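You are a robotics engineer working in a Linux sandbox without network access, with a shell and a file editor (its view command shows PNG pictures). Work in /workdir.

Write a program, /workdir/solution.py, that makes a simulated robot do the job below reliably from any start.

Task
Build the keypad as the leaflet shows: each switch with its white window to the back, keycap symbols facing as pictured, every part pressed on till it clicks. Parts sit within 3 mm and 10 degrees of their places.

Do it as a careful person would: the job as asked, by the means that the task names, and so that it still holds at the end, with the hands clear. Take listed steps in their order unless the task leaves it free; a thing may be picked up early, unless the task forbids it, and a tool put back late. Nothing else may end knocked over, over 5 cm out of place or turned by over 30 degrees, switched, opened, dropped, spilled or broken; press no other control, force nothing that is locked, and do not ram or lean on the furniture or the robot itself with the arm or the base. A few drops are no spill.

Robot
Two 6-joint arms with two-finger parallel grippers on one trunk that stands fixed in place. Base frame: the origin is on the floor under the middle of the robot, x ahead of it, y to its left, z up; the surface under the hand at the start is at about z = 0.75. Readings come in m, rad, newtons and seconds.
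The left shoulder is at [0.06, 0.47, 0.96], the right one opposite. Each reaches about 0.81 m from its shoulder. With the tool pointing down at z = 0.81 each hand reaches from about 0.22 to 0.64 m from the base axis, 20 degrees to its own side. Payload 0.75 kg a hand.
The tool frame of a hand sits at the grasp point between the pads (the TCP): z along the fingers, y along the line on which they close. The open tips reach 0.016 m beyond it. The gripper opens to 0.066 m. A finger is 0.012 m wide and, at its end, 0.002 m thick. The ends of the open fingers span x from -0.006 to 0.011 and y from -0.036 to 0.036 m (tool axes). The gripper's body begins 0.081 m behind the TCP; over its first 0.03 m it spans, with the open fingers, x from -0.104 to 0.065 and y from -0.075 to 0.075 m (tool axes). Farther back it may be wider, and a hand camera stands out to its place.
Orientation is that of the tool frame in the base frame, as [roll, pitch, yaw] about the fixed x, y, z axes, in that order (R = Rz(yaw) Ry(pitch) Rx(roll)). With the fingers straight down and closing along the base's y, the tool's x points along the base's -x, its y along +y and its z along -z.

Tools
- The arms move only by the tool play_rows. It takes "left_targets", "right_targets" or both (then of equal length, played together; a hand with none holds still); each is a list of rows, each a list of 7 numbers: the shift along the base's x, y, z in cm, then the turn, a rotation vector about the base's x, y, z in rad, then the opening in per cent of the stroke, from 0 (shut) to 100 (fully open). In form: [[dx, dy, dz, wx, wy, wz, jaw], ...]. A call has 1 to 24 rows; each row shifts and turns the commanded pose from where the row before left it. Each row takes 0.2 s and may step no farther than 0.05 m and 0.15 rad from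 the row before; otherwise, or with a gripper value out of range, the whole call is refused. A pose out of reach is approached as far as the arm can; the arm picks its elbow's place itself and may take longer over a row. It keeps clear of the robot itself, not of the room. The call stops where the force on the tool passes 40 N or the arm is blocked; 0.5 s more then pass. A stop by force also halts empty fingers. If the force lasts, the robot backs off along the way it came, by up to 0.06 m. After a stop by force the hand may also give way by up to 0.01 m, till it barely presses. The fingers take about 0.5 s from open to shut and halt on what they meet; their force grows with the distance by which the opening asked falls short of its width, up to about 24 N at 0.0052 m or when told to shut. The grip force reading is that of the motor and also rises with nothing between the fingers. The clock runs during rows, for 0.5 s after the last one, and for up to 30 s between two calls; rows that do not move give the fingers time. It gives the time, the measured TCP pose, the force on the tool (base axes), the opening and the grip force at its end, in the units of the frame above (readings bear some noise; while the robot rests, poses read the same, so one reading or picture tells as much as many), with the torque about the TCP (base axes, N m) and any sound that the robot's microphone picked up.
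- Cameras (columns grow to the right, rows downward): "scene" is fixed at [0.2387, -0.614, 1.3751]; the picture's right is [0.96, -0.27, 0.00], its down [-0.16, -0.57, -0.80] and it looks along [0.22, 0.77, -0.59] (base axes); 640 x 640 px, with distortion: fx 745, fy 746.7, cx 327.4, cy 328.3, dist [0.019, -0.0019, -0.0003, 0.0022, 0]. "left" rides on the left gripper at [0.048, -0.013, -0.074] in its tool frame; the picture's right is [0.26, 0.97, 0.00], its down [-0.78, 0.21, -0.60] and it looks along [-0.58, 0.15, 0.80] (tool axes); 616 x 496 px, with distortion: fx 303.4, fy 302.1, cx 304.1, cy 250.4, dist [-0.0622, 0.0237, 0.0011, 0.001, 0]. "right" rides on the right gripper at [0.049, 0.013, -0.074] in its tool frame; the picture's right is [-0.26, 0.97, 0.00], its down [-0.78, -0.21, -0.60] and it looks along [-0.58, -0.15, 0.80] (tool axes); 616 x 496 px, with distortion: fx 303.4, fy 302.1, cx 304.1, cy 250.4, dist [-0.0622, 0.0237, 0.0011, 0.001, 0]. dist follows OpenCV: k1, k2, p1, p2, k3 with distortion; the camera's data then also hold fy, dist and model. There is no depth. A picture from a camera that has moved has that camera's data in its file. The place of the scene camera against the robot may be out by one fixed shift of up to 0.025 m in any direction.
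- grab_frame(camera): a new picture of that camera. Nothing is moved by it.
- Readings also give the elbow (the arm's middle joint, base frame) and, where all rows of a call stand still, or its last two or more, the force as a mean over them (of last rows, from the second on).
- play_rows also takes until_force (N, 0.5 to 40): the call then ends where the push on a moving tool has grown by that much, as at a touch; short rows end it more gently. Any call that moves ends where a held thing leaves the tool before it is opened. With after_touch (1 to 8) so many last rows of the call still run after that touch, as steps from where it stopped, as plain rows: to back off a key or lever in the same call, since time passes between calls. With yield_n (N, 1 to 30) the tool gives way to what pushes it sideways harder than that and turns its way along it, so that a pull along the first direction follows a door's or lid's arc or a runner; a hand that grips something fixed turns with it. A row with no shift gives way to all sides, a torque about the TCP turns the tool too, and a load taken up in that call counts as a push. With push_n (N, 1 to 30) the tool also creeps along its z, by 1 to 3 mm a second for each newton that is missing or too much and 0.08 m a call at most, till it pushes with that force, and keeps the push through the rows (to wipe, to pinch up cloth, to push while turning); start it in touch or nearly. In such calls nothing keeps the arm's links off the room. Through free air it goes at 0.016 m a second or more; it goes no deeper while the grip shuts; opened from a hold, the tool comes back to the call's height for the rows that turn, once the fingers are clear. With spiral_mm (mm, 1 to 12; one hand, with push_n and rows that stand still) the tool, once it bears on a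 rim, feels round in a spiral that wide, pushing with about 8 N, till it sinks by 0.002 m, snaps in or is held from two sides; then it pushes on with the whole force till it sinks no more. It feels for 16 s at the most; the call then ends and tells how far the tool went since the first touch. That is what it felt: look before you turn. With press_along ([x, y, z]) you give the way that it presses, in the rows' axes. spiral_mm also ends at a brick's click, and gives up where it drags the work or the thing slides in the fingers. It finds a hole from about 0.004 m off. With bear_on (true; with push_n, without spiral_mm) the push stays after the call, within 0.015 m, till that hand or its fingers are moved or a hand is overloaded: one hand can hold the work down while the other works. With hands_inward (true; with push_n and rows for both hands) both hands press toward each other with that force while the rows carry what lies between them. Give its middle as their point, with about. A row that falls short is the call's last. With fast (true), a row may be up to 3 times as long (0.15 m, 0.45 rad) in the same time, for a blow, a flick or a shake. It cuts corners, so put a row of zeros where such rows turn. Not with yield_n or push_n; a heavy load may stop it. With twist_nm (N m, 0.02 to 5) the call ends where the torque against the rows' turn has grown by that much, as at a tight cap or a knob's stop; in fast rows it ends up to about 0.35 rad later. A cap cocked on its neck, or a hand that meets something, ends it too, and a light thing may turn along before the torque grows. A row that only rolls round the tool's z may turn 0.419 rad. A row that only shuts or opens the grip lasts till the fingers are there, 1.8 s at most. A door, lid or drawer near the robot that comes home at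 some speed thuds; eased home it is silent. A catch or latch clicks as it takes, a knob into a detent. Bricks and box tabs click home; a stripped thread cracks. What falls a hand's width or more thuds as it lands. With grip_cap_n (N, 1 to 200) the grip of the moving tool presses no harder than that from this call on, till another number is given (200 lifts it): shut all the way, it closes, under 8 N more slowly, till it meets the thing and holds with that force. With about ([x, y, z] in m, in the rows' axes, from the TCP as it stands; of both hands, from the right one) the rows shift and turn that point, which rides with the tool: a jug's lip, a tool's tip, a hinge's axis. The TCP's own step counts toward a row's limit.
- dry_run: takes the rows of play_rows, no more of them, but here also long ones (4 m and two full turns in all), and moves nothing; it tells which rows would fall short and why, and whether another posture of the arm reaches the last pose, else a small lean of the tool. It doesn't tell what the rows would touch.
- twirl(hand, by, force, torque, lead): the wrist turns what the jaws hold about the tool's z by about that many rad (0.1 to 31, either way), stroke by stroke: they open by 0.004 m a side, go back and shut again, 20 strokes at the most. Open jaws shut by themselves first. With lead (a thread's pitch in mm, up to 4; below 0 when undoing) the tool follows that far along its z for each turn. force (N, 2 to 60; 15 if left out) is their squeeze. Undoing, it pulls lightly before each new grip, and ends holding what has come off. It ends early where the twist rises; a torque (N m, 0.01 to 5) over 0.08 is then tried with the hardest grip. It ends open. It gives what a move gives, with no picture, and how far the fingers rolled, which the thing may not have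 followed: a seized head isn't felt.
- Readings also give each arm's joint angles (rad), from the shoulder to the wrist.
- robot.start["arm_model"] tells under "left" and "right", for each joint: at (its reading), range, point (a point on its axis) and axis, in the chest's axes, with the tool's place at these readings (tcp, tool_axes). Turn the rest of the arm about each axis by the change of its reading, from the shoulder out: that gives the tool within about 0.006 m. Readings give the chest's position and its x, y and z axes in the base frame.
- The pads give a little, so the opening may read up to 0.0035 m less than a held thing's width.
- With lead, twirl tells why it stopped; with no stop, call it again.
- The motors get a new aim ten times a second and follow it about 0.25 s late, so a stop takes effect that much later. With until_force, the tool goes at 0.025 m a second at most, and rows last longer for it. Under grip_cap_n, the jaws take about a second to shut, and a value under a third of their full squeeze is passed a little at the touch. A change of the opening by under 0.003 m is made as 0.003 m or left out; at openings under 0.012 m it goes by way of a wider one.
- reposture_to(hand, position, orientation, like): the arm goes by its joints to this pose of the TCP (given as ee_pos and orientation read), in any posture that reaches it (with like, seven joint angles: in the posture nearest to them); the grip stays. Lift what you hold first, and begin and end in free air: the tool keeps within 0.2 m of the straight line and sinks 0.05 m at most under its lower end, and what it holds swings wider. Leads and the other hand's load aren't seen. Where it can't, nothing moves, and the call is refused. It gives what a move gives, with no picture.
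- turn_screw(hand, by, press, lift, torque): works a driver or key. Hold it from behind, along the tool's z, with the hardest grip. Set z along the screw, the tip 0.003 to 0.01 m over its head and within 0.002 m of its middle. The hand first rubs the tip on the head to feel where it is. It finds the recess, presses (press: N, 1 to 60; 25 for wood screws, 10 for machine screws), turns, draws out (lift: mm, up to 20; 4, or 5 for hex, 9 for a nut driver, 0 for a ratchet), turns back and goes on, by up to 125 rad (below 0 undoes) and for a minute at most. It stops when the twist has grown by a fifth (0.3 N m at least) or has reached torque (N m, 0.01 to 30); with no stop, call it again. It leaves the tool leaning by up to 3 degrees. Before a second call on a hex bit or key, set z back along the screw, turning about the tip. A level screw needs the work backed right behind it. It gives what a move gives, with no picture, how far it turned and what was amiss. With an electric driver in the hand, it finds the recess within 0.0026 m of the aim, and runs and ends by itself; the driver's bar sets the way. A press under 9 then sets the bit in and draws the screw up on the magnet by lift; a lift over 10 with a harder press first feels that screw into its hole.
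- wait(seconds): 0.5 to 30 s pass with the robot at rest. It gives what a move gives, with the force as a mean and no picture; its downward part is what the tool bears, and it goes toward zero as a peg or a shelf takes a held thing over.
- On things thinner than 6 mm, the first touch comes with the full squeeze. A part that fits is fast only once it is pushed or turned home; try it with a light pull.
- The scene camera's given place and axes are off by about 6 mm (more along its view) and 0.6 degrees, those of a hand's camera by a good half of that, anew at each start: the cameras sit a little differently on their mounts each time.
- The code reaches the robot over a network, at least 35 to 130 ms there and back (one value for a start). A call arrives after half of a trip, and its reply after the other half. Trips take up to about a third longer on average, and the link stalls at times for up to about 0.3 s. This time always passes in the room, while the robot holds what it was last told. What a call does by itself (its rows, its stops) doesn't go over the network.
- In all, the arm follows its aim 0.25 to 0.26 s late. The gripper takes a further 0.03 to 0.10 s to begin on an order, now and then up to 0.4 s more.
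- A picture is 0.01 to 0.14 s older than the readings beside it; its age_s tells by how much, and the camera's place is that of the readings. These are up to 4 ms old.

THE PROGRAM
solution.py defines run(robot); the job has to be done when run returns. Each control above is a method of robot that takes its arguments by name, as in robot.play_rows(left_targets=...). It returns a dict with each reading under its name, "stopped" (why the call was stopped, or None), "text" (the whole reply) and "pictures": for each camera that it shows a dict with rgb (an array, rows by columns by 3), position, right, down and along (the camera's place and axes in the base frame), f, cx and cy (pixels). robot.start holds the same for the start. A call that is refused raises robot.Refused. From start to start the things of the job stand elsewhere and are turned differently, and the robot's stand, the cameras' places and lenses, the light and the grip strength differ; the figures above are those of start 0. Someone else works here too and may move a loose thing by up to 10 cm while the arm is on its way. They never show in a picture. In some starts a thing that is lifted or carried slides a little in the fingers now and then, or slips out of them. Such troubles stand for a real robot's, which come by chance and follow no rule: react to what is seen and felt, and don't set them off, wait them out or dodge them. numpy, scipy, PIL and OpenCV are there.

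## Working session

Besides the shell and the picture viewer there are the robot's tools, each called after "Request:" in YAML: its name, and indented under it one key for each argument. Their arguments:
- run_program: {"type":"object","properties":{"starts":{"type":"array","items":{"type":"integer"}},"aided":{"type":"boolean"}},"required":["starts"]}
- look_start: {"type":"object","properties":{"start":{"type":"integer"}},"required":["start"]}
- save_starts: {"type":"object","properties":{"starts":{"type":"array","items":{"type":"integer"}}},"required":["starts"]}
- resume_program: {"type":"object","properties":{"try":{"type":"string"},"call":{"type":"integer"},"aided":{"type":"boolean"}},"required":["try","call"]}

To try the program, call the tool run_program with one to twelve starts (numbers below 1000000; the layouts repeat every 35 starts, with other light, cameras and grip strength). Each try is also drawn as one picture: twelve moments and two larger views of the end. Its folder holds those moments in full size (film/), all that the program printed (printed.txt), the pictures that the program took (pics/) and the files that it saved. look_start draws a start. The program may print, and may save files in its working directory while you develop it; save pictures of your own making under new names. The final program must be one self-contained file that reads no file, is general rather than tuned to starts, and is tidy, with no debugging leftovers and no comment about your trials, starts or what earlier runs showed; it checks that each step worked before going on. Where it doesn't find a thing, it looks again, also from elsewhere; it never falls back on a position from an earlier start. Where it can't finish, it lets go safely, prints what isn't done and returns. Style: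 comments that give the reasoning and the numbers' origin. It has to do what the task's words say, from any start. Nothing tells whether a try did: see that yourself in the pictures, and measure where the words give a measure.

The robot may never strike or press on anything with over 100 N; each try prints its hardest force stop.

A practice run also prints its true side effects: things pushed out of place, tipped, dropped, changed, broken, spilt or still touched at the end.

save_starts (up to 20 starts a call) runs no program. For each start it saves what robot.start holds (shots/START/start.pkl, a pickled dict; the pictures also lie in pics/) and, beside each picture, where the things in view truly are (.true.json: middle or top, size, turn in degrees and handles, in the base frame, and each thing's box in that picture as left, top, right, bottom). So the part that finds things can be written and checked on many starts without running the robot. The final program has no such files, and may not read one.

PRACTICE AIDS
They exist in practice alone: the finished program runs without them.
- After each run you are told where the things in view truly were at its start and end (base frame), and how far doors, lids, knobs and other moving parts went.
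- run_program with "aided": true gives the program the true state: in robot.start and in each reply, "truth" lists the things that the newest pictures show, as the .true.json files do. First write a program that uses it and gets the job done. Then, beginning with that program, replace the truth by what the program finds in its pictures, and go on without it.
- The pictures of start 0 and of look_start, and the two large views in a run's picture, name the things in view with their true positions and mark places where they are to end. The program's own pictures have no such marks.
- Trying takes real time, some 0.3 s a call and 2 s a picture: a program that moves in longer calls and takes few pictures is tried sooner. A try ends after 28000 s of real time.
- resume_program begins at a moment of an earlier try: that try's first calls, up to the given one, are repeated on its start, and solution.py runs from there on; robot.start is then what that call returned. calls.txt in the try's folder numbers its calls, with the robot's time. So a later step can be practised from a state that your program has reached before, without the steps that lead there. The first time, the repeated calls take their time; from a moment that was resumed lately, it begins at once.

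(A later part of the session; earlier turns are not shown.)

```bash
cd /workdir; ls; ls dev src; cmp solution.py dev/good5.py && echo same; wc -l src/*
```

```text
dev
pics
runs
shots
solution.py
src
start0
dev:
__pycache__
an1.py
an2.py
an3.py
arm0.py
bench.py
bias.py
body.py
bore0.py
bore1.py
bore2.py
bore3.py
bore4.py
build.py
bundle.py
callof.py
cam0.py
cov.py
cr.py
data.py
ed.py
findcase0.py
gl.py
good1.py
good2.py
good3.py
good4.py
good5.py
ih.py
k.sh
kb.sh
kin.py
last.py
lay.py
ld.py
lying0.py
lying1.py
map.py
mask.py
mech.py
models.py
mont.py
o.sh
ov.py
own.py
plot.py
pm.py
proof.py
reg.py
resume.py
rk.py
sheet.py
slips.py
sliptest.py
smoke.py
stirs.py
sunk.py
tile.py
tr.sh
v.py
watch.py
wrapper.py

src:
__pycache__
a_geometry.py
b_arm.py
c_shapes.py
d_vision.py
e_hand.py
f_parts.py
g_robot.py
h_table.py
header.txt
i_plan.py
j_job.py
same
      0 src/__pycache__
     91 src/a_geometry.py
    161 src/b_arm.py
    120 src/c_shapes.py
    241 src/d_vision.py
     54 src/e_hand.py
    328 src/f_parts.py
    144 src/g_robot.py
    223 src/h_table.py
      8 src/header.txt
    259 src/i_plan.py
    568 src/j_job.py
   2197 totalwc: src/__pycache__: Is a directory
```

```bash
cd /workdir; cat src/h_table.py
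```

```text
from f_parts import *  #DEV
# --------------------------------------------------------------- the table

# The map covers all that the arms reach, in cells of 2 mm.
MAP_CENTRE, MAP_HALF, CELL = np.array([0.42, 0.03, TABLE]), 0.46, 2 * MM


def distance_from(mask):
    return cv2.distanceTransform((~mask).astype(np.uint8), cv2.DIST_L2, 5) * CELL


class Table:
    """Where the wooden top is, what stands round it, and where it is bare."""

    def __init__(self, views):
        plans = [self.plan(view) for view in views]
        self.points = plans[0].points
        x = self.points[..., 0]
        # What stands hides wood in some views but never shows it in a wrong place.
        wood = np.any([plan.seen & (wooden(plan.image) > 0.5) for plan in plans], 0)
        wood = distance_from(distance_from(~wood) > 7 * MM) < 8 * MM
        _, labels, stats, _ = cv2.connectedComponentsWithStats(wood.astype(np.uint8))
        top = labels == 1 + stats[1:, cv2.CC_STAT_AREA].argmax()
        # Closing over 4 cm takes in whatever lies on the top or at its edge.
        outside = np.pad((distance_from(top) > 0.04)[1:-1, 1:-1], 1, constant_values=True)
        self.top = distance_from(outside) > 0.04
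        middle = np.abs(self.points[0, :, 1] - 0.05) < 0.15
        self.leaflet = np.percentile(np.where(self.top, x, 0).max(0)[middle], 30)
        # The leaflet leans back by 15 degrees. Its neighbours on the bench stand up
        # to 0.11 high, and from 0.2 in front of it.
        self.off = distance_from(self.top)
        beyond = np.minimum(self.off / np.tan(15 * DEG), 0.28)
        self.around = np.where(x > self.leaflet, beyond,
                               np.minimum(beyond, 0.11) * (x > self.leaflet - 0.2))
        self.bare, self.yellow = np.zeros_like(self.top), np.zeros_like(self.top)
        for plan in plans:
            self.note(plan)
        # A thin strip of the trunk mirrors the wood, so the edge is taken from wide places.
        self.front = np.median(np.where(self.room > 0.015, x, 1).min(0)[middle]) - 0.015

    @staticmethod
    def plan(view):
        plan = Plan(view, MAP_CENTRE, MAP_HALF, CELL)
        offset = plan.points - view.pose.p
        plan.seen &= np.hypot(offset[..., 0], offset[..., 1]) < -1.4 * offset[..., 2]
        plan.image = cv2.GaussianBlur(plan.image, (0, 0), 1.3)
        return plan

    def note(self, plan):
        """Bare is what looks like wood and has no edge but the thin streaks of its grain."""
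        shade = np.log(plan.image + 12)
        slope = np.hypot(cv2.Sobel(shade, -1, 1, 0), cv2.Sobel(shade, -1, 0, 1)).max(2) / 8
        seen = distance_from(~plan.seen) > 3 * CELL
        # The racks are of a yellower wood, with a hue of 60 against the table's 52.
        rack = tints(cv2.GaussianBlur(plan.image, (0, 0), 2))[0] > 56.5
        marked = ((wooden(plan.image) < 0.5) | (slope > 0.04) | rack).astype(np.float32)
        self.bare[seen] = (self.top & (cv2.GaussianBlur(marked, (0, 0), 2) < 0.45))[seen]
        self.yellow[seen] = (rack & (wooden(plan.image) > 0.5))[seen]
        # The blur round the yellow cap has that hue too, but is far smaller than a rack.
        _, labels, stats, _ = cv2.connectedComponentsWithStats(self.yellow.astype(np.uint8))
        self.racks = self.yellow & (stats[:, cv2.CC_STAT_AREA] > 0.04 ** 2 / CELL ** 2)[labels]
        self.room = distance_from(~self.bare)
        # Things on the top are under 0.026 high; 0.008 is a margin.
        self.height = self.around + np.where(self.room > 0.01, 0.008, 0.026)

    def at(self, layer, points):
        cells = np.round((np.asarray(points)[..., :2] - self.points[0, 0, :2]) / CELL).astype(int)
        cells = np.clip(cells, 0, len(layer) - 1)
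        return layer[cells[..., 0], cells[..., 1]]


def distinct(found, gap):
    """Pairs of (merit, place), the best first, without those within gap of a better one."""
    chosen = []
    for merit, place in sorted(found, key=lambda pair: -pair[0]):
        if all(norm(place - other) > gap for _, other in chosen):
            chosen.append((merit, place))
    return chosen


def sightings(view, part, table):
    """Blobs of the part's colour and size on the table, as (merit, place)."""
    image = cv2.GaussianBlur(view.image, (0, 0), 0.8)
    free = np.ones(image.shape[:2], np.uint8)
    for cover in view.covers:
        paint(free, cover, 0)
    free = cv2.erode(free, np.ones((5, 5)))
    masks, ground = [colouring(part, image) > 0.5], wooden(image)
    if part.hue is None:
        # Unless it glares, the knob is far darker than what lies round it. That alone
        # tells it from the case, on which it may have fallen.
        bright = image.mean(2).clip(0, 255).astype(np.uint8)
        dark = bright < 0.45 * cv2.medianBlur(bright, 75)
        ground = np.maximum(ground, 0.5 * masks[0] * ~dark)
        masks = [masks[0] | dark, dark]
    masks = [cv2.morphologyEx(mask * free, cv2.MORPH_CLOSE, np.ones((3, 3))) for mask in masks]
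    contours = [cv2.findContours(mask, cv2.RETR_EXTERNAL, cv2.CHAIN_APPROX_SIMPLE)[0]
                for mask in masks]
    found = []
    for contour in itertools.chain(*contours):
        centre, sides, _ = cv2.minAreaRect(contour)
        place = view.on_level(centre, TABLE + 0.012)
        # A dropped part may have rolled on to the grey bench at either side. The nearest
        # things there that look like parts are 0.1 from the edge.
        aside = 0 < table.at(table.off, place) < 0.06 and 0.25 < place[0] < table.leaflet
        if min(sides) < 3 or not (aside or table.at(table.top, place)):
            continue
        pixel = ((place - view.pose.p) @ view.pose.R[:, 2]) / view.focal[0]
        misfit = np.log((np.array(sides) + 1) * pixel / (part.width + MM))
        around = view.project(place + disc(50, -8, sides=24) * MM)
        around = around[view.inside(around)].astype(int)[:, ::-1]
        shown = free[tuple(around.T)]
        support = 0.3 if aside else (ground[tuple(around.T)] @ shown + 1) / (shown.sum() + 2)
        merit = support * np.exp(-0.5 * misfit @ misfit / 0.3 ** 2)
        if merit > 0.05:
            found.append((merit, place))
    return distinct(found, 5 * MM)


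def leads(views, part, table, taken):
    """Places where the part may be, the likeliest first; those taken by other parts are
    unlikely. A drawing on the leaflet lands on another place of the table from every
    view, so it finds no support."""
    found = [sightings(view, part, table) for view in views]
    ranked = []
    for _, place in itertools.chain(*found):
        near = [max([merit for merit, other in some if norm(other - place) < 0.018], default=0)
                for some in found]
        merit = sum(near) / (1 + sum(view.shows(place) for view in views))
        ranked.append((merit * (0.1 if any(norm(place - p) < 0.012 for p in taken) else 1), place))
    leads.last = distinct(ranked, 0.02)  #DEV
    return [place for _, place in distinct(ranked, 0.02)[:3]]


def case_sightings(view, centre, half, count):
    """Level poses at which the edges in the picture run like the case's outline and
    its three holes. Directions are taken twice over, so that their sign drops out."""
    cell = 1.5 * MM
    plan = Plan(view, np.r_[centre[:2], TABLE + CASE_HEIGHT], half, cell)
    shade = np.log(plan.image + 12)
    gx, gy = cv2.Sobel(shade, -1, 0, 1) / 8, cv2.Sobel(shade, -1, 1, 0) / 8
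    xx, yy, xy = (gx * gx).sum(2), (gy * gy).sum(2), (gx * gy).sum(2)
    cos, sin = (cv2.GaussianBlur(f / (xx + yy + 0.05 ** 2) * plan.seen, (0, 0), 1.3)
                for f in (xx - yy, 2 * xy))
    marks = []
    for corners, weight in [(ring(119, 53, 0), 1)] + [(ring(15, 15, 0, x=x), 2.5) for x in KEY_X]:
        for a, b in zip(corners, np.roll(corners, 1, 0)):
            sign = 1 if a[0] == b[0] else -1
            marks += [(x, y, weight * sign) for x, y, _ in np.linspace(a, b, int(norm(a - b)))]
    marks, match = np.array(marks), []
    for yaw in np.arange(0, 360, 5) * DEG:
        cells = np.round(marks[:, :2] @ rot_z(yaw)[:2, :2].T * MM / cell).astype(int) + 46
        kernel = np.zeros((93, 93), np.float32)
        np.add.at(kernel, tuple(cells.T), marks[:, 2] / np.abs(marks[:, 2]).sum())
        field = (cos * np.cos(2 * yaw) + sin * np.sin(2 * yaw)).astype(np.float32)
        match.append(cv2.filter2D(field, -1, kernel, borderType=cv2.BORDER_CONSTANT))
    match, found = np.array(match), []
    for _ in range(count):
        k, i, j = np.unravel_index(match.argmax(), match.shape)
        found.append(Pose(plan.place([i, j]), rot_z(k * 5 * DEG)))
        match[np.arange(k - 3, k + 4) % 72, max(i - 6, 0):i + 7, max(j - 6, 0):j + 7] = -1
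    return found


def case_score(view, case, pose, edges):
    """The share of its edges, marked down where the top shows wood (a rack has edges much
    like the case) or the parts in it lack their colours (it looks alike end for end)."""
    def mean(measure, points):
        points = pose(points)
        shown, colours = view.shows(points), view.sample(view.project(points)[None])[0]
        return (measure(colours) @ shown + 0.5) / (shown.sum() + 1)

    rim = np.vstack([np.linspace([-52, y, 0], [52, y, 0], 12) for y in (-19, 19)]) * MM
    topmost = {part.seat.p[0]: part for part in case.fitted}.values()
    colours = [mean(lambda image: colouring(part, image), part.seat(ring(11, 11, 4.9) * MM))
               for part in topmost]
    return (edges * min(1, 1.4 - mean(wooden, rim)) * min(1, 0.7 + view.shows(pose(rim)).mean())
            * min(1, 0.5 + np.mean(colours or 1)))


def fit_case(view, case, starts, shift, turn, reaches):
    group = case.group()
    fits = [fit(view, group, start, [shift] * 3 + [turn] * 3, None, reaches) for start in starts]
    return best((case_score(view, case, pose, edges), pose) for pose, edges in fits)


def shunt_case(view, case, pose, shifts):
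    """The best of level fits shifted lengthwise (mm); the row of keys has so many
    crosswise edges that a fit easily catches on the wrong ones."""
    level = Pose(view.on_level(view.project(pose.p), TABLE + CASE_HEIGHT), rot_z(pose.yaw))
    return fit_case(view, case, [level @ Pose([shift * MM, 0, 0]) for shift in shifts],
                    3 * MM, 1.5 * DEG, (2.5, 1.5, 1, 0.8))


def find_case(view, case, centre, half):
    """The score and pose of the case, with the parts in it, within half of centre."""
    starts = case_sightings(view, centre, half + 0.065, 4)
    if case.fitted:
        starts += [start @ Pose(R=rot_z(np.pi)) for start in starts[:2]] + [case.pose]
    result = fit_case(view, case, starts, 0.015, 4 * DEG, (6, 4, 3, 2, 1.2, 0.8))
    if not case.fitted:
        return result
    return best([result, shunt_case(view, case, result[1], range(-18, 19, 3))])


def follow_case(view, case):
    """The score and pose of the case, within some millimetres of where it was."""
    start = case.pose if case.pose.tilt > 4 * DEG else Pose(case.pose.p, rot_z(case.pose.yaw))
    result = fit_case(view, case, [start, slide(view, case.group(), start, 13 * MM)],
                      5 * MM, 2 * DEG, (4, 3, 2, 1.2, 0.8))
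    if result[0] > 0.62:
        return result
    return best([result, shunt_case(view, case, result[1], (-6, -4, -2, 0, 2, 4, 6))])


def case_leads(views, case, table):
    found = [find_case(view, case, view.on_level(view.centre - [0, 110], TABLE), 0.17)
             for view in views]
    case_leads.last = found  #DEV
    # It may overhang the top's edge, and hide it.
    places = [(score, np.r_[pose.p[:2], TABLE + CASE_HEIGHT]) for score, pose in found
              if table.at(table.off, pose.p) < 0.05]
    return [place for _, place in distinct(places, 0.04)[:3]]
```

```bash
cd /workdir; sed -n 1,330p src/j_job.py
```

```text
from i_plan import *  #DEV
def note(*words): pass  #DEV
# ----------------------------------------------------------------- the job

# Fingertip places and leans from which the left hand's camera sees all of its side.
SURVEY = [(0.32, 0.29, -15), (0.42, 0.28, 15), (0.41, 0.08, 15), (0.33, 0.05, -5),
          (0.27, 0.08, -18)]
SURVEY_HEIGHT = 0.22
# A fit to a useless picture may also break down in its numerics.
SETBACKS = (Trouble, Blocked, ValueError, LookupError, cv2.error)


class Job:
    """Builds the keypad. One arm, the builder, sets all parts; the case and any part
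    that it cannot take squarely are first ferried into its steady reach."""

    def __init__(self, robot):
        self.hands = [Hand(robot, side) for side in ("left", "right")]
        self.parts = part_list()
        self.case = Part("case", "case", case_shape(), 53.8)
        self.plan = Planner()
        self.plan.case, self.plan.loose = self.case, list(self.parts)
        self.out = list(self.hands)
        self.views, self.surveys, self.case_moves = [], 0, 0

    # ---- moving and looking

    def park(self, hand):
        self.drive(hand, Pose([0.3, 0.5 * hand.sign, 1.0], pointing(0)))
        self.out.remove(hand)

    def drive(self, hand, goal, jaw=None):
        hand.go(*self.plan.way(hand, goal), jaw=jaw)
        if norm(goal.p - hand.pose.p) > 0.03:
            raise Trouble("the arm fell short")

    def travel(self, hand, goal, jaw=None):
        """The arms hold each other off, so only one is out over the table at a time."""
        for other in [other for other in self.out if other is not hand]:
            self.park(other)
        self.out = [hand]
        self.drive(hand, goal, None if hand.held else jaw)

    def look_at(self, place, distance, hand=None, anew=False):
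        hands = [hand] if hand else self.hands
        options = [(self.plan.vantage(hand, place, distance, anew), hand) for hand in hands]
        (_, pose), hand = min(options, key=lambda o: o[0][0] + 0.7 * (o[1] not in self.out))
        self.travel(hand, pose, STROKE)
        view = hand.look(hand.frames)
        self.plan.table.note(Table.plan(view))
        return hand, view

    def survey(self):
        """Look the whole table over with both hands, each time from other places."""
        ahead, aside = 0.02 * np.sin(2 * self.surveys), 0.035 * abs(np.sin(4.5 * self.surveys))
        self.surveys += 1
        self.views = []
        for hand in sorted(self.hands, key=lambda hand: hand not in self.out):
            views = []
            for x, y, lean in SURVEY:
                place = [x + ahead, (y + aside) * hand.sign, TABLE + SURVEY_HEIGHT]
                # The camera is toed in by 15 degrees.
                self.travel(hand, Pose(place, pointing(-15 * DEG * hand.sign, lean * DEG)), STROKE)
                views.append(hand.look())
            if not hand.calibrated:
                hand.calibrate(views)
                note("calibrated", hand.side, hand.gains * 100, [v.grain for v in views], hand.frames)  #DEV
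            self.views += [(hand, view) for view in views]
        self.read_survey()

    def read_survey(self):
        views = [hand.place_view(view) for hand, view in self.views]
        self.plan.table = Table(views)
        taken = []
        for part in self.plan.loose:
            # The other parts have grey and black in them too; the knob comes last.
            part.leads = leads(views, part, self.plan.table, taken if part.hue is None else [])
            part.pose = Pose(part.leads[0]) if part.leads else None
            taken += part.leads[:1]
        self.case.leads = case_leads(views, self.case, self.plan.table)
        note("survey", self)  #DEV

    def find(self, thing, hand=None):
        """Follow the leads till a close look shows the thing; when they run out, survey
        again. Gives the hand that saw it, and its view."""
        distance = 0.21 if thing is self.case else 0.16
        for attempt in range(4):
            for step in range(5):
                if not thing.leads:
                    break
                place = thing.leads.pop(0)
                score, pose, seer, view = self.spot(thing, place, distance, hand)
                unclear = score < thing.clear or pose.tilt > 45 * DEG
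                if unclear and (step == 0 or score > thing.doubtful):
                    # Glare, shadows and a part that lies over look different from another side.
                    second = self.spot(thing, place, distance + 0.03, hand, anew=True)
                    score, pose, seer, view = best([(score, pose, seer, view), second])
                if score < thing.doubtful:
                    continue
                if norm((pose.p - place)[:2]) < 0.04:
                    thing.pose, thing.leads = pose, [pose.p]
                    return seer, view
                thing.leads.insert(0, pose.p)
                thing.missed = []
            if attempt < 3:
                self.survey()
        raise Trouble(f"the {thing.name} is not to be seen")

    def spot(self, thing, place, distance, hand, anew=False):
        """Look for the thing as far from place as it may have been moved. Gives its
        score and pose, the hand that looked, and the view."""
        hand, view = self.look_at(place, distance, hand, anew)
        score, pose = self.search(view, thing, place, 0.12)
        note("spot", thing, score, pose)  #DEV
        return score, pose, hand, view

    def search(self, view, thing, place, radius):
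        if thing is self.case:
            return find_case(view, thing, place, radius)
        seen = sightings(view, thing, self.plan.table)
        places = [other for _, other in seen if norm(other - place) < radius][:3]
        if all(norm(other - place) > 0.012 for other in places):
            places.append(place)
        # What shows against the case may have fallen on it.
        raised = [view.on_level(view.project(other), TABLE + CASE_HEIGHT + 0.01)
                  for other in places]
        places += [other for other in raised if self.plan.case_height(other[None]).any()]
        return best(recognise(view, thing, other) for other in places)

    def track(self, view, thing):
        """Refine the thing's pose from a closer view; gives the score."""
        score, pose = (follow_case if thing is self.case else follow)(view, thing)
        if score < thing.doubtful:
            # From another posture of the arm, a thing may seem 3 cm away.
            note("lost", thing, score)  #DEV
            score, pose = self.search(view, thing, thing.pose.p, 0.04)
        note("track", thing, score, pose)  #DEV
        if score < thing.doubtful or norm(pose.p - thing.pose.p) > 0.05:
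            raise Trouble(f"the {thing.name} is no longer there")
        thing.pose, thing.leads = pose, [pose.p]
        return score

    # ---- taking and setting down

    def sight(self, view, thing, R, final):
        """Track the thing; gives the score, and the tool axes turned along with it."""
        before = thing.pose.R
        score = self.track(view, thing)
        tip = swing(before[:, 2], thing.pose.R[:, 2])
        spin = 0 if thing.kind == "knob" else Pose(R=(rot(tip) @ before).T @ thing.pose.R).yaw
        if norm(tip) > 30 * DEG or final and abs(spin) > 45 * DEG:
            raise Trouble(f"the {thing.name} lies otherwise than it seemed")
        if thing.pose.tilt < 10 * DEG:
            return score, rot_z(wrap(4 * spin) / 4) @ rot(final * swing(R[:, 2], -UP)) @ R
        return score, rot(final * (tip + spin * before[:, 2]) / 2) @ R

    @staticmethod
    def sound_floor(hand, part, view):
        """Feel with the open fingers for what the part stands on, and move the part along
        the line of sight to that height. A greater difference is the edge of a rack."""
        ends = np.vstack([finger_section(side, hand.width, 0) for side in (1, -1)]) * MM
        start, floor = hand.pose, part.floor(part.pose)
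        way = start.R[:, 2]
        hand.touch(start.moved(way * (floor - start(ends)[:, 2].min()) / way[2]), way, (0, 4, 8))
        # The pads stand 0.6 mm proud of the fingers' drawn ends.
        error = hand.pose(ends)[:, 2].min() - 0.6 * MM - floor
        note("floor", error * 1000, hand.force)  #DEV
        if abs(error) < 5 * MM:
            part.pose.p = view.on_level(view.project(part.pose.p), part.pose.p[2] + error)

    def take(self, hand, thing, R, final=False):
        """Close in on the thing with these tool axes, looking twice, and grip it."""
        thing.missed.append(R[:, 1])
        # A hand that is rolled sideways has one finger close to the table.
        width = max(thing.width, thing.across(R[:, 1]) - 2 * MM)
        jaw = min(width + (0.016 if abs(R[2, 1]) < 0.2 else 0.01), STROKE)
        gap = thing.top + DEPTH[thing.kind] + 0.006
        self.travel(hand, backed(self.plan.hold(thing, R), STANDOFF), jaw + 0.012)
        far_score, R = self.sight(hand.look(hand.frames), thing, R, final)
        far = thing.pose.p
        hand.go(backed(self.plan.hold(thing, R), gap), stride=0.01)
        view = hand.look(hand.frames)
        score, R = self.sight(view, thing, R, final)
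        # Distance is judged from size; the clearer of the two views counts more.
        thing.pose.p += (ramp(far_score - score, 0.1, 0.5)
                         * (view.beside(view.project(thing.pose.p), far) - thing.pose.p))
        goal = self.plan.hold(thing, R)
        if norm(np.cross(goal.p - hand.pose.p, R[:, 2])) > 2.5 * MM:
            hand.go(backed(goal, gap), stride=0.006)
        for _ in range(2):
            hand.go(backed(goal, 3 * MM), stride=0.005, jaw=jaw)
            if hand.pose.p[2] < goal.p[2] + 8 * MM:
                break
        else:
            raise Trouble(f"a finger lands on something beside the {thing.name}")
        if final:
            self.sound_floor(hand, thing, view)
            goal = self.plan.hold(thing, R)
            hand.go(backed(goal, 3 * MM), stride=0.003)
        if R[2, 2] < -0.99:
            hand.reach(goal, 1 * MM, 0.6 * MM)
        else:
            hand.go(goal, stride=0.003)
            if 1.5 * MM < norm(goal.p - hand.pose.p) and not hand.bears():
                hand.go(goal, stride=0.003)
        if norm(hand.pose.p - goal.p) > 4.5 * MM:
            raise Trouble(f"the fingers do not get to the {thing.name}")
        if hand.bears():
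            # A finger that slips off an edge under load would flick the thing away.
            hand.play([hand.q + SAG])
        at = hand.pose  #DEV
        hand.grip(0)
        note("gripped", thing, hand.width * 1000, (at.p - goal.p) * 1000)  #DEV
        # Askew, a square part is held by its corners; by its stem, a switch reads 3 mm.
        least = 0.7 * thing.width if final or thing is self.case else 7 * MM
        if not least < hand.width < 1.5 * thing.width:
            raise Trouble(f"the {thing.name} was not gripped")
        hand.held_width = hand.width
        hand.held, hand.held_at = thing, hand.pose.inv() @ thing.pose
        hand.held_at.p[1] = 0
        hand.go(hand.pose.moved(0.03 * UP), stride=0.015)
        self.check_grip(hand)
        thing.missed.pop()

    @staticmethod
    def check_grip(hand):
        if not hand.holds():
            raise Trouble(f"the {hand.held.name} slipped out")

    def set_down(self, hand, place, R):
        thing = hand.held
        lying = Pose(R=R) @ hand.held_at
        goal = Pose(place - lying.p + (lying.p[2] - thing.floor(lying)) * UP, R)
        self.plan.shunned.append(place)
        self.travel(hand, goal.moved(0.035 * UP))
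        self.check_grip(hand)
        hand.go(goal.moved(0.01 * UP), stride=0.01)
        hand.touch(goal, -UP, (-2, 2, 6, 10, 14))
        note("set down", thing, (hand.pose.p - goal.p) * 1000, hand.force, (hand.pose @ hand.held_at).tilt / DEG)  #DEV
        # The height of a slanting tool is known less well.
        if hand.pose.p[2] > goal.p[2] + 0.012 * (1 + abs(R[2, 0])):
            raise Trouble(f"the {thing.name} does not get down to the table")
        self.plan.shunned.pop()
        self.let_go(hand)
        thing.missed, thing.moves = [], thing.moves + 1

    def let_go(self, hand):
        """Take the load off, open a little and draw the fingers out the way they point."""
        if hand.held:
            hand.held.pose = hand.pose @ hand.held_at
            hand.held.leads = [hand.held.pose.p]
        self.case_moves += hand.held is self.case
        hand.held = None
        hand.play([hand.q + SAG])
        hand.grip(hand.width + 0.009)
        hand.go(backed(hand.pose, 0.012), hand.pose.moved(0.03 * UP - 0.012 * hand.pose.R[:, 2]),
                stride=0.008)

    def ferry(self, thing, cost, hand, R, place, final):
        note("ferry", thing, cost, hand, R, place, final)  #DEV
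        if cost > 50:
            raise Trouble(f"no safe way to move the {thing.name}")
        self.take(hand, thing, R)
        self.set_down(hand, place, final)

    def put_aside(self, hand, steepest):
        """Stand what the hand holds on a place that a fresh look shows to be bare."""
        def berth():
            thing, spots = hand.held, self.plan.spots(hand.held)
            options = [self.plan.berth(hand, thing, spots, lean)
                       for lean in LEANS[np.abs(LEANS) <= steepest]]
            options = [(cost + self.plan.tilt_cost(thing, Pose(R=R @ hand.held_at.R).tilt),
                        place, R) for cost, place, R in options if place is not None]
            if not options:
                raise Trouble("no bare place")
            return min(options, key=lambda option: option[0])[1:]

        hand.held.placed = False
        hand.play([hand.q + SAG])
        hand.go(hand.pose.moved(0.025 * UP), stride=0.008)
        self.look_at(berth()[0], 0.2, hand)
        self.set_down(hand, *berth())

    def recover(self):
        """After a setback: empty the hand without dropping anything, and lift it clear.
        Each further try keeps the hand's body higher over the table."""
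        for steepest in (35, 27, 15, 0):
            try:
                for hand in list(self.out):
                    if hand.holds() and not hand.clicked:
                        self.put_aside(hand, steepest * DEG)
                    else:
                        self.let_go(hand)
                return
            except SETBACKS as setback:
                print("While recovering:", setback)
                note("RECOVERING", setback)  #DEV
        raise Trouble("the hand does not come free")

    def persist(self, step, *things):
        """Try a step till it works, a dozen times at most."""
        for attempt in range(12):
            try:
                if attempt:
                    self.recover()
                step(*things)
                return True
            except SETBACKS as setback:
                print("Setback:", setback)
                note("SETBACK", setback)  #DEV
        return False

    # ---- building

    def prepare(self):
        """Survey, level both hands on the case, and choose the builder."""
        self.survey()
        for hand in sorted(self.hands, key=lambda hand: hand not in self.out):
            _, view = self.find(self.case, hand)
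            self.case.pose = hand.level(view, self.case.pose)
            note("level", hand.side, hand.lean / DEG, hand.rise * 1000)  #DEV
        self.read_survey()
        self.case.leads.insert(0, self.case.pose.p)
        costs = []
        for hand in self.hands:
            self.plan.builder = hand
            far = sum(hand.span(part.pose.p) > 0.62 for part in self.parts if part.pose)
            costs.append(far / 2 + min(self.plan.bench_cost(hand, self.case.pose),
                                       self.plan.ferry(self.hands, self.case)[0] + 1))
        self.plan.builder = self.hands[np.argmin(costs)]
```

```bash
cd /workdir; sed -n 330,570p src/j_job.py; cat dev/wrapper.py; cat dev/bench.py; cat dev/own.py
```

```text
        self.plan.builder = self.hands[np.argmin(costs)]
        note("builder", np.array(costs))  #DEV

    def ready_case(self):
        """Have the case lie flat where the builder is steady, as far as there is room."""
        builder, before = self.plan.builder, self.case.pose
        for _ in range(4):
            near = builder.span(self.case.pose.p) < 0.6
            hand, view = self.find(self.case, builder if near else None)
            # A tilt that shows on two bare places in turn is the hand's own.
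            if self.case.pose.tilt < 6 * DEG * min(self.case_moves, 2):
                self.case.pose, self.case_moves = hand.level(view, self.case.pose), 0
                note("level", hand.side, hand.lean / DEG, hand.rise * 1000)  #DEV
            # Where it has already been built on, it lies flat.
            settled = self.case.fitted and norm((self.case.pose.p - before.p)[:2]) < 0.015
            propped = self.case.pose.tilt > 6 * DEG and not settled
            here = self.plan.bench_cost(builder, self.case.pose) + 20 * propped
            if here < 1.5:
                return
            move = self.plan.ferry(self.hands, self.case)
            if here < min(move[0] + 1, 15):
                return
            self.ferry(self.case, *move)
        raise Trouble("no good place for the case")

    def gauge(self, part):
        """The held part's pose against its seat, both fitted in one picture, so that
        the arm's errors drop out."""
        hand = self.plan.builder
        self.check_grip(hand)
        view = hand.look(hand.frames)
        score, pose = in_hand(view, part, hand.held_at, hand.sign)
        note("in hand", part, score, view, pose)  #DEV
        # Against the case, which has no colour either, the knob scores less. Glare or shade
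        # can take a part's colour away at this place every time, so two alarms are enough.
        if score < (0.4 if part.kind == "knob" else 0.6) * part.doubtful and part.alarms < 2:
            part.alarms += 1
            raise Trouble(f"the {part.name} has turned in the fingers")
        hand.held_at = view.hand.inv() @ pose
        if part.kind == "switch" and hand.held_at.p[2] < -4.3 * MM:
            raise Trouble(f"the {part.name} has slid up between the fingers")
        view.covers[-1] = silhouette(view, part.shape, pose)
        self.track(view, self.case)
        offset = self.case.pose.inv() @ pose
        offset.p[:2] -= part.seat.p[:2]
        note("gauge", part, offset, hand.force)  #DEV
        return offset

    def over_seat(self, part, height):
        seat = self.case.pose @ Pose(np.r_[part.seat.p[:2], height])
        return seat @ self.plan.builder.held_at.inv()

    def line_up(self, part):
        """Bring the held part square over its seat, 5 mm above the rim."""
        hand = self.plan.builder
        for _ in range(4):
            hand.go(self.over_seat(part, part.rim + 5 * MM), stride=0.008)
            offset = self.gauge(part)
            if norm(offset.p[:2]) < 4 * MM and offset.tilt < 2.5 * DEG:
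                return

    def land(self, rim):
        """Lower the fingertips on to this pose, so that they bear with 2 or 3 N; a harder
        push would drag the case. Gives the joints' aim."""
        hand = self.plan.builder
        miss = rim.minus(hand.pose)
        hover = hand.q + hand.joint_step(miss[:3], miss[5]) + SAG
        dip = np.eye(6)[1] * (BAND[1] + 3.5 * MM / hand.span(rim.p))
        hand.play([hover + dip / 2, hover + dip, hover + dip])
        return hover + dip

    def sound_rim(self, knob):
        """Black between black fingers, the knob hardly shows how far it is from the camera.
        So it is landed on the shaft beside its hole, where its height is known."""
        hand = self.plan.builder
        aside = 5 * MM * self.case.pose.R[:, 1]
        hand.nudge(self.over_seat(knob, knob.rim + 4 * MM).moved(aside), stride=0.004)
        self.land(self.over_seat(knob, knob.rim - 1 * MM).moved(aside))
        error = knob.rim - self.gauge(knob).p[2]
        note("rim", error * 1000)  #DEV
        sight = hand.held_at.p - hand.camera.p
        hand.held_at.p -= sight * error / sight[2]
        hand.nudge(self.over_seat(knob, knob.rim + 8 * MM), stride=0.004)
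        self.line_up(knob)

    def feel_in(self, part, depth):
        """Land the part and stir it till it sinks by depth, since the arm wanders by a
        millimetre, more than the fit allows. Gives how far it was felt to sink."""
        hand = self.plan.builder
        rim = self.over_seat(part, part.rim)
        rest = self.land(rim)
        for radius in (3, 4, 5, 4, 0):
            miss = rim.p - hand.pose.p
            note("landed", -self.case.pose.R.T @ miss * 1000, hand.force)  #DEV
            if miss[2] > depth or not radius:
                break
            rest = rest + hand.joint_step([miss[0] / 2, miss[1] / 2, 0])
            sizes = np.interp(range(12), [-1, 1, 8, 11], [0, radius * MM, radius * MM, 0])
            hand.play([rest + hand.joint_step(rot_z(k * np.pi / 3)[:, 0] * size)
                       for k, size in enumerate(sizes)])
        return miss[2]

    def press(self, most):
        """Press down, harder step by step, till something clicks (parts take 13 to 19 N)
        or the force reads most."""
        hand = self.plan.builder
        rest, last = hand.aim.copy(), 0
        # Up to 8 N of what it reads before the push are friction.
        for force in np.arange(14, 31, 4) - np.clip(hand.force[2] - 8, 0, 8):
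            if hand.clicked or hand.force[2] > most:
                break
            hand.play([rest + hand.load(f) for f in np.linspace(last, force, 4)])
            note("press", force, hand.force, hand.pose.p * 1000, "SNAP" * hand.clicked)  #DEV
            last = force
        hand.play([rest + hand.load(last / 2), rest])

    def above(self, part, height):
        """The fingertips' pose that high over the seated part, closing from front to back."""
        hand = self.plan.builder
        place = self.case.pose(part.seat.p + (part.top + height) * UP)
        poses = [Pose(place, pointing(self.case.pose.yaw + turn)) for turn in (0, np.pi)]
        return min(poses, key=lambda pose: self.plan.risk(hand, pose)
                   + norm(pose.minus(hand.pose)[3:]) / 3)

    def inspect(self, part):
        """Whether the part stands square in its seat. Glare can wash it out, so the
        second look is from another side."""
        hand = self.plan.builder
        self.travel(hand, self.above(part, 0.025), 0.05)
        for anew in (False, True):
            place = self.case.pose(part.seat.p)
            view = self.look_at(place, 0.15, hand, anew)[1] if anew else hand.look(hand.frames)
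            self.track(view, self.case)
            score, offset = at_seat(view, part, self.case.pose)
            note("inspect", part, score, offset)  #DEV
            part.pose = self.case.pose @ part.seat @ offset
            part.leads = [part.pose.p]
            square = offset.tilt < 15 * DEG and (part.kind == "knob" or abs(offset.yaw) < 10 * DEG)
            if score > 0.7 * part.doubtful and norm(offset.p[:2]) < 3 * MM and square:
                return True
        return False

    def press_home(self, part):
        """Press on a part that stands loose in its seat, with the shut fingertips."""
        hand = self.plan.builder
        self.travel(hand, self.above(part, 0.016), 0)
        hand.reach(self.above(part, 5 * MM), 0.8 * MM, 1.5 * MM)
        hand.nudge(self.above(part, -2 * MM), stride=0.003, free=False)
        self.press(28)
        hand.go(hand.pose.moved(0.025 * UP), stride=0.01)

    def insert(self, part):
        """Set the held part into its seat and let go of it."""
        hand = self.plan.builder
        if part.kind == "knob":
            # Any turn of the knob will do, so the wrist takes the easier one.
            R = min((pointing(self.case.pose.yaw + turn) for turn in (0, np.pi)),
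                    key=lambda R: abs(hand.joints(Pose(self.case.pose.p, R))[5]))
            hand.held_at.R = R.T @ rot_z(self.case.pose.yaw)
        self.travel(hand, self.over_seat(part, part.rim + 0.04))
        self.gauge(part)
        # Should it leave the fingers from here on, it may well have dropped into its seat.
        part.placed, part.presses = True, 0
        for attempt in range(4):
            self.line_up(part)
            if part.kind == "knob":
                self.sound_rim(part)
            # The rim's height is known to half a millimetre, so a first sinking may be none.
            felt = self.feel_in(part, part.sink + attempt * 0.6 * MM)
            offset = self.gauge(part)
            seen, start, stands = part.rim - offset.p[2], hand.pose.p[2], False
            # An offset that stays the same try after try is rather the picture's error.
            centred = norm(offset.p[:2]) < (1.5 + 0.5 * attempt) * MM
            if part.kind == "switch":
                # It is pressed home afterwards: the fingertips meet the case 1.5 mm too early.
                stands = seen > 1 * MM or felt > 2.2 * MM
            elif centred and (part.kind == "cap" or seen > 0.4 * MM):
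                self.press(20)
                # The grip may slide down the knob; once on its shaft, it stands by itself.
                stands = part.kind == "knob" and start - hand.pose.p[2] > 5 * MM
            if stands or hand.clicked:
                return self.let_go(hand)
            hand.nudge(self.over_seat(part, part.rim + 8 * MM), stride=0.004)
        raise Trouble(f"the {part.name} does not go in")

    def fetch(self, part):
        """Get the part into the builder's hand, the right way round for its seat."""
        for attempt in range(5):
            self.find(part)
            R = self.plan.final_grasp(part, 3 + 2 * attempt)
            if R is not None:
                return self.take(self.plan.builder, part, R, final=True)
            self.ferry(part, *self.plan.ferry(self.hands, part))
        raise Trouble(f"the {part.name} does not come to hand")

    def install(self, part):
        """A part that has clicked is fast and is never taken anew: that would lift the case."""
        hand = self.plan.builder
        if part.placed or hand.clicked:
            self.find(self.case, hand)
        else:
            self.ready_case()
            self.fetch(part)
            self.insert(part)
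        while self.inspect(part):
            if hand.clicked:
                return
            # What two presses do not send home is cocked on the rim, and is set in anew.
            part.presses += 1
            if part.presses > 2:
                break
            self.press_home(part)
        part.placed = False
        raise Trouble(f"the {part.name} is not seen to be home")

    def build(self):
        if not self.persist(self.prepare):
            return
        for part in self.parts:
            self.plan.builder.clicked = False
            if not self.persist(self.install, part):
                return
            self.case.fitted.append(part)
            self.plan.loose.remove(part)
            note("SEATED", part)  #DEV

    def finish(self):
        missing = [part.name for part in self.parts if part not in self.case.fitted]
        if missing:
            self.persist(self.recover)
        for hand in list(self.out):
            self.persist(self.park, hand)
        print("Not done: " + ", ".join(missing) if missing else "The keypad is built.")


def run(robot):
    job = Job(robot)
    job.build()
    job.finish()
import sys; sys.path.insert(0,'/workdir/dev'); from watch import run
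"""Where the planner would build, on one logged survey per layout."""
import sys,time,glob,os; sys.path.insert(0,'/workdir/dev')
from data import *
from j_job import *
from multiprocessing import Pool
def prep(f):
    out='/tmp/bench_%s.pkl'%f.split('/')[3]
    if not os.path.exists(out):
        L=pickle.load(open(f,'rb')); n=[i for i,d in enumerate(L) if 'table' in d][0]+1; V=[]
        for d in L[:n]:
            v=load(d); v.image*=[e['gains'] for e in L if e['side']==d['side']][-1]/d['gains']; V.append(v)
        T={}
        for d in L[:n+2]: T={**d['truth'],**T}
        pickle.dump((V,T),open(out,'wb'))
    return pickle.load(open(out,'rb'))
def job(f):
    V,T=prep(f)
    class R: start=pickle.load(open('/workdir/shots/0/start.pkl','rb'))
    j=Job(R); j.plan.table=Table(V)
    for p in j.parts+[j.case]:
        t=T.get(p.name)
        if t: p.pose=Pose(np.array(t['centre'])+[0,0,.005*(p is j.case)],rot_z(t['yaw']*DEG))
    return j
def one(a):
    lay,f=a; j=job(f); pl=j.plan; t=pl.table; res=[]
    for h in j.hands:
        pl.builder=h; far=sum(h.span(p.pose.p)>.62 for p in j.parts if p.pose)
        here=pl.bench_cost(h,j.case.pose); m=pl.ferry(j.hands,j.case)
        stay=here<1.5 or here<min(m[0]+1,15)
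        res.append((far/2+min(here,m[0]+1),h.side[0],'stay' if stay else 'move',j.case.pose.p if stay else m[3],here if stay else m[0],h))
    c,s,what,p,cost,h=min(res,key=lambda r:r[0])
    front=t.front
    return f"{lay:2d} {s} {what} ({p[0]*1000:.0f},{p[1]*1000:.0f}) c{cost:.1f} span{h.span(p)*1000:.0f} front{front*1000:.0f} brink{(p[0]-front)*1000:.0f}"
def runs():
    R={}
    for f in sorted(glob.glob('/workdir/runs/0[234]*/log.pkl')):
        if int(f.split('/')[3][:3])>=27 and os.path.getsize(f)>3e6 and not f.split('/')[3].startswith(('042','044','045')): R[int(f.split('start')[1].split('/')[0])%35]=f
    return sorted(R.items())
if __name__=='__main__':
    with Pool(6) as P: o=P.map(one,runs())
    for i in range(0,len(o),2): print('   |   '.join(x.ljust(58) for x in o[i:i+2]))
"""Views from an unaided try's own pictures."""
import sys,json,os; sys.path.insert(0,'/workdir/dev')
from data import *
from j_job import *
class R: start=pickle.load(open('/workdir/shots/0/start.pkl','rb'))
def own(run,count=10,extra=()):
    fs=sorted(glob.glob(f'/workdir/runs/{run}/pics/*.png'),key=lambda f:int(os.path.basename(f).split('_')[0]))[3:]
    H={s:Hand(R,s) for s in('left','right')}
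    def view(f):
        h=H['left' if 'left' in os.path.basename(f) else 'right']
        v=View(dict(json.load(open(f[:-3]+'json')),rgb=cv2.imread(f)[:,:,::-1]*h.gains))
        v.read,v.width,v.load=v.pose@h.camera_in_tool.inv(),.066,None; return h,h.place_view(v)
    S=[view(f) for f in fs[:count]]
    for h in H.values(): h.calibrate([v for g,v in S if g is h])
    return [h.place_view(v) for h,v in S],[view(f)[1] for f in fs if int(os.path.basename(f).split('_')[0]) in extra]
if __name__=='__main__':
    V,X=own('056_start201',10,(272,274,276,278,288,290,293,295)); t=Table(V); p=part_list()[4]
    leads(V,p,t,[]); print([(round(m,2),(q*1000).round().tolist()) for m,q in leads.last[:4]],t.leaflet)
    for v in X:
        m=colouring(p,v.image)>.5; ys,xs=np.nonzero(m[:300]); s,q=recognise(v,p,v.on_level([np.median(xs),np.median(ys)],.762)); print(round(s,2),q and (round(q.tilt/DEG),round(q.p[2]*1000)),end=' | ')
    P=[t.plan(v) for v in V]; mean=sum(pl.image*pl.seen[...,None] for pl in P)/np.maximum(sum(pl.seen*1. for pl in P),1)[...,None]
    im=np.ascontiguousarray(np.clip(mean[...,::-1]*1.3,0,255).astype('uint8')); cv2.drawContours(im,cv2.findContours(t.top.astype('uint8'),0,1)[0],-1,(0,255,0),1)
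    cv2.imwrite('/tmp/m.png',im[::-1,::-1])
```

```bash
cd /workdir; ls runs/056_start201 | head -20; cat runs/056_start201/printed.txt; ls runs/056_start201/pics | wc -l; cat dev/watch.py; cat dev/sheet.py
```

```text
calls.txt
film
film.png
pics
printed.txt
solution.py
Setback: the green cap is no longer there
Setback: the green cap lies otherwise than it seemed
Setback: stopped in row 5 (left hand): the held thing left the tool; the commanded pose is now the measured one
Setback: stopped in row 13 (left hand): the held thing left the tool; the commanded pose is now the measured one
The keypad is built.
246
"""Development wrapper: runs the job with logs (out.txt, trace.txt, log.pkl)."""
import sys,os,time,pickle,traceback; sys.path.insert(0,'/workdir/src'); sys.path.insert(0,'/workdir/dev')
import j_job
from j_job import *
np.set_printoptions(precision=1,suppress=True,linewidth=200)
def nm(n): return n.replace('key switch','switch').replace('keycap','cap').replace('volume ','').replace('keypad ','')
class Watch:
    def __init__(s,robot):
        s.T={}; s.log=[]; s.f=open('out.txt','w'); s.tf=open('trace.txt','w'); s.t=0; s.calls=0
        s.truth(robot.start.get('truth')); j_job.note=s.note
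        w=s
        def trace(h,rows,r):
            w.t=r['t']; print('   #',h.side[0],len(rows),np.sum(rows,0)[:3]*10,'->',h.pose.p*1000,'F',h.force,'w',round(h.width*1000,1),'aim-q',(h.aim-h.q)*1000,(r["stopped"] or "")[:80],[l[:150] for l in r["text"].splitlines() if "reach" in l or "short" in l] or "",[l for l in r['text'].splitlines() if l.startswith('heard')] or '',file=w.tf,flush=True)
        Arm.trace=trace
        Hand.saw=staticmethod(s.saw)
    def truth(s,t):
        if t: s.T.update({nm(x['name']):x for x in t})
    def saw(s,h,v,pic,truth):
        s.truth(truth)
        png=cv2.imencode('.png',np.clip(np.round(v.rgb),0,255).astype('uint8'))[1]
        if len(s.log)>=12: s.flush(s.log[-12])
        s.log.append(dict(pic,rgb=None,png=png,truth=dict(s.T),width=v.width,side=h.side,view=v,gains=h.gains,notes=[],held=h.held and h.held.name,held_at=h.held_at and Pose(h.held_at.p,h.held_at.R)))
    def rel(s,p):
        if p.name not in s.T or 'case' not in s.T: return ''
        c=s.T['case']; t=s.T[p.name]; c=Pose(c['centre'],rot_z(c['yaw']*DEG))
        return f"TRUE {(c.inv()(np.array(t['centre']))*1000-[0,0,5]-p.seat.p*1000*[1,1,0])} y{wrap(t['yaw']*DEG-c.yaw)/DEG:.0f} T{t['tilt']}"
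    def err(s,p,pose):
        if pose is None: return 'none'
        o=f"{pose.p*1000} y{pose.yaw/DEG:.0f} T{pose.tilt/DEG:.0f}"
        t=s.T.get(p.name)
        if t: o+=f" ERR {(pose.p-t['centre'])*1000-[0,0,5*(p.kind=='case')]} y{wrap(pose.yaw-t['yaw']*DEG)/DEG:.0f} T{t['tilt']}"
        return o
    def note(s,what,*a):
        def yl(R): return f"y{np.arctan2(-R[0,1],R[1,1])/DEG:.0f}/l{np.arcsin(-R[2,0])/DEG:.0f}"
        if what in('spot','track'):
            s.log[-1]['notes'].append((what,a[0].name,a[1],a[2],a[0].pose)); a=(a[0].name,round(a[1],2),s.err(a[0],a[2]))
        elif what=='in hand':
            s.log[-1]['notes'].append((what,a[0].name,a[1],a[3],None)); r=a[2].hand.inv()@a[3]
            a=(a[0].name,round(a[1],2),r.p*1000,rotvec(r.R@DOWN)[:2]/DEG if abs(wrap(Pose(R=r.R@DOWN).yaw))<1.6 else rotvec(r.R@pointing(np.pi))[:2]/DEG)
        elif what=='gauge': a=(a[1].p*1000,rotvec(a[1].R)/DEG,s.rel(a[0]),'F',a[2])
        elif what=='inspect': a=(a[0].name,round(a[1],2),a[2].p*1000,rotvec(a[2].R)/DEG,s.rel(a[0]))
        elif what=='SEATED': a=(a[0].name,s.rel(a[0]))
        elif what=='ferry': a=(a[0].name,round(a[1],1))+((a[2].side,yl(a[3]),'->',a[4]*1000,yl(a[5])) if a[1]<1e9 else ())
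        elif what=='survey':
            j=a[0]; t=j.plan.table; o=[f"leaflet {t.leaflet:.3f}"]
            for p in j.plan.loose+[j.case]:
                tr=s.T.get(p.name); o.append(p.name.replace(' switch','S').replace(' cap','C')+':'+','.join(f"{norm((l-tr['centre'])[:2])*1000:.0f}" if tr else str(l[:2]*1000) for l in p.leads))
            a=o; s.log[-1]['table']=dict(top=t.top,bare=t.bare.copy(),around=t.around.astype('f2'))
        a=[x.name if isinstance(x,Part) else round(float(x),2) if isinstance(x,(float,np.floating)) else np.array(x) if isinstance(x,list) and x and isinstance(x[0],float) else x for x in a]
        for f in (s.f,s.tf): print(f"{s.t:.0f}s v{len(s.log)-1}",what,*a,file=f,flush=True)
    def flush(s,d):
        v=d.pop('view',None)
        if v: d.update(campose=v.pose,hand=v.hand,read=v.read,covers=v.covers)
    def done(s):
        import resource; s.note('MB',resource.getrusage(0).ru_maxrss//1024)
        for d in s.log: s.flush(d)
        pickle.dump(s.log,open('log.pkl','wb'))
def run(robot):
    w=Watch(robot)
    try: j_job.run(robot)
    except Exception: w.note('CRASH',traceback.format_exc()); print('CRASH',traceback.format_exc()[-200:])
    finally: w.done()
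"""sheet.py RUN a b [cols] [width]: the program's own pictures numbered a..b -> /tmp/s.png"""
import sys,glob,cv2,numpy as np,json,os
run,a,b=sys.argv[1],int(sys.argv[2]),int(sys.argv[3]); cols=int(sys.argv[4]) if len(sys.argv)>4 else 4; w=int(sys.argv[5]) if len(sys.argv)>5 else 400
fs=sorted((int(os.path.basename(f).split('_')[0]),f) for f in glob.glob(f'/workdir/runs/{run}*/pics/*.png'))
ims=[]
for n,f in fs:
    if a<=n<=b:
        im=cv2.imread(f); im=cv2.resize(np.clip(im*(110/max(im.mean(),60))**.7,0,255).astype('uint8'),(w,w*496//616),interpolation=cv2.INTER_AREA); p=json.load(open(f[:-4]+'.json'))['position']
        cv2.putText(im,f"{os.path.basename(f)[:-4]} {np.round(p,2)}",(3,14),0,.45,(0,255,255),1); ims.append(im)
ims+=[ims[0]*0]*(-len(ims)%cols)
cv2.imwrite('/tmp/s.png',np.vstack([np.hstack(ims[i:i+cols]) for i in range(0,len(ims),cols)])); print(len(ims))
```

```bash
cd /workdir; cp dev/wrapper.py solution.py; python dev/sheet.py 056_start201 0 14 5 320
```

```text
10
```

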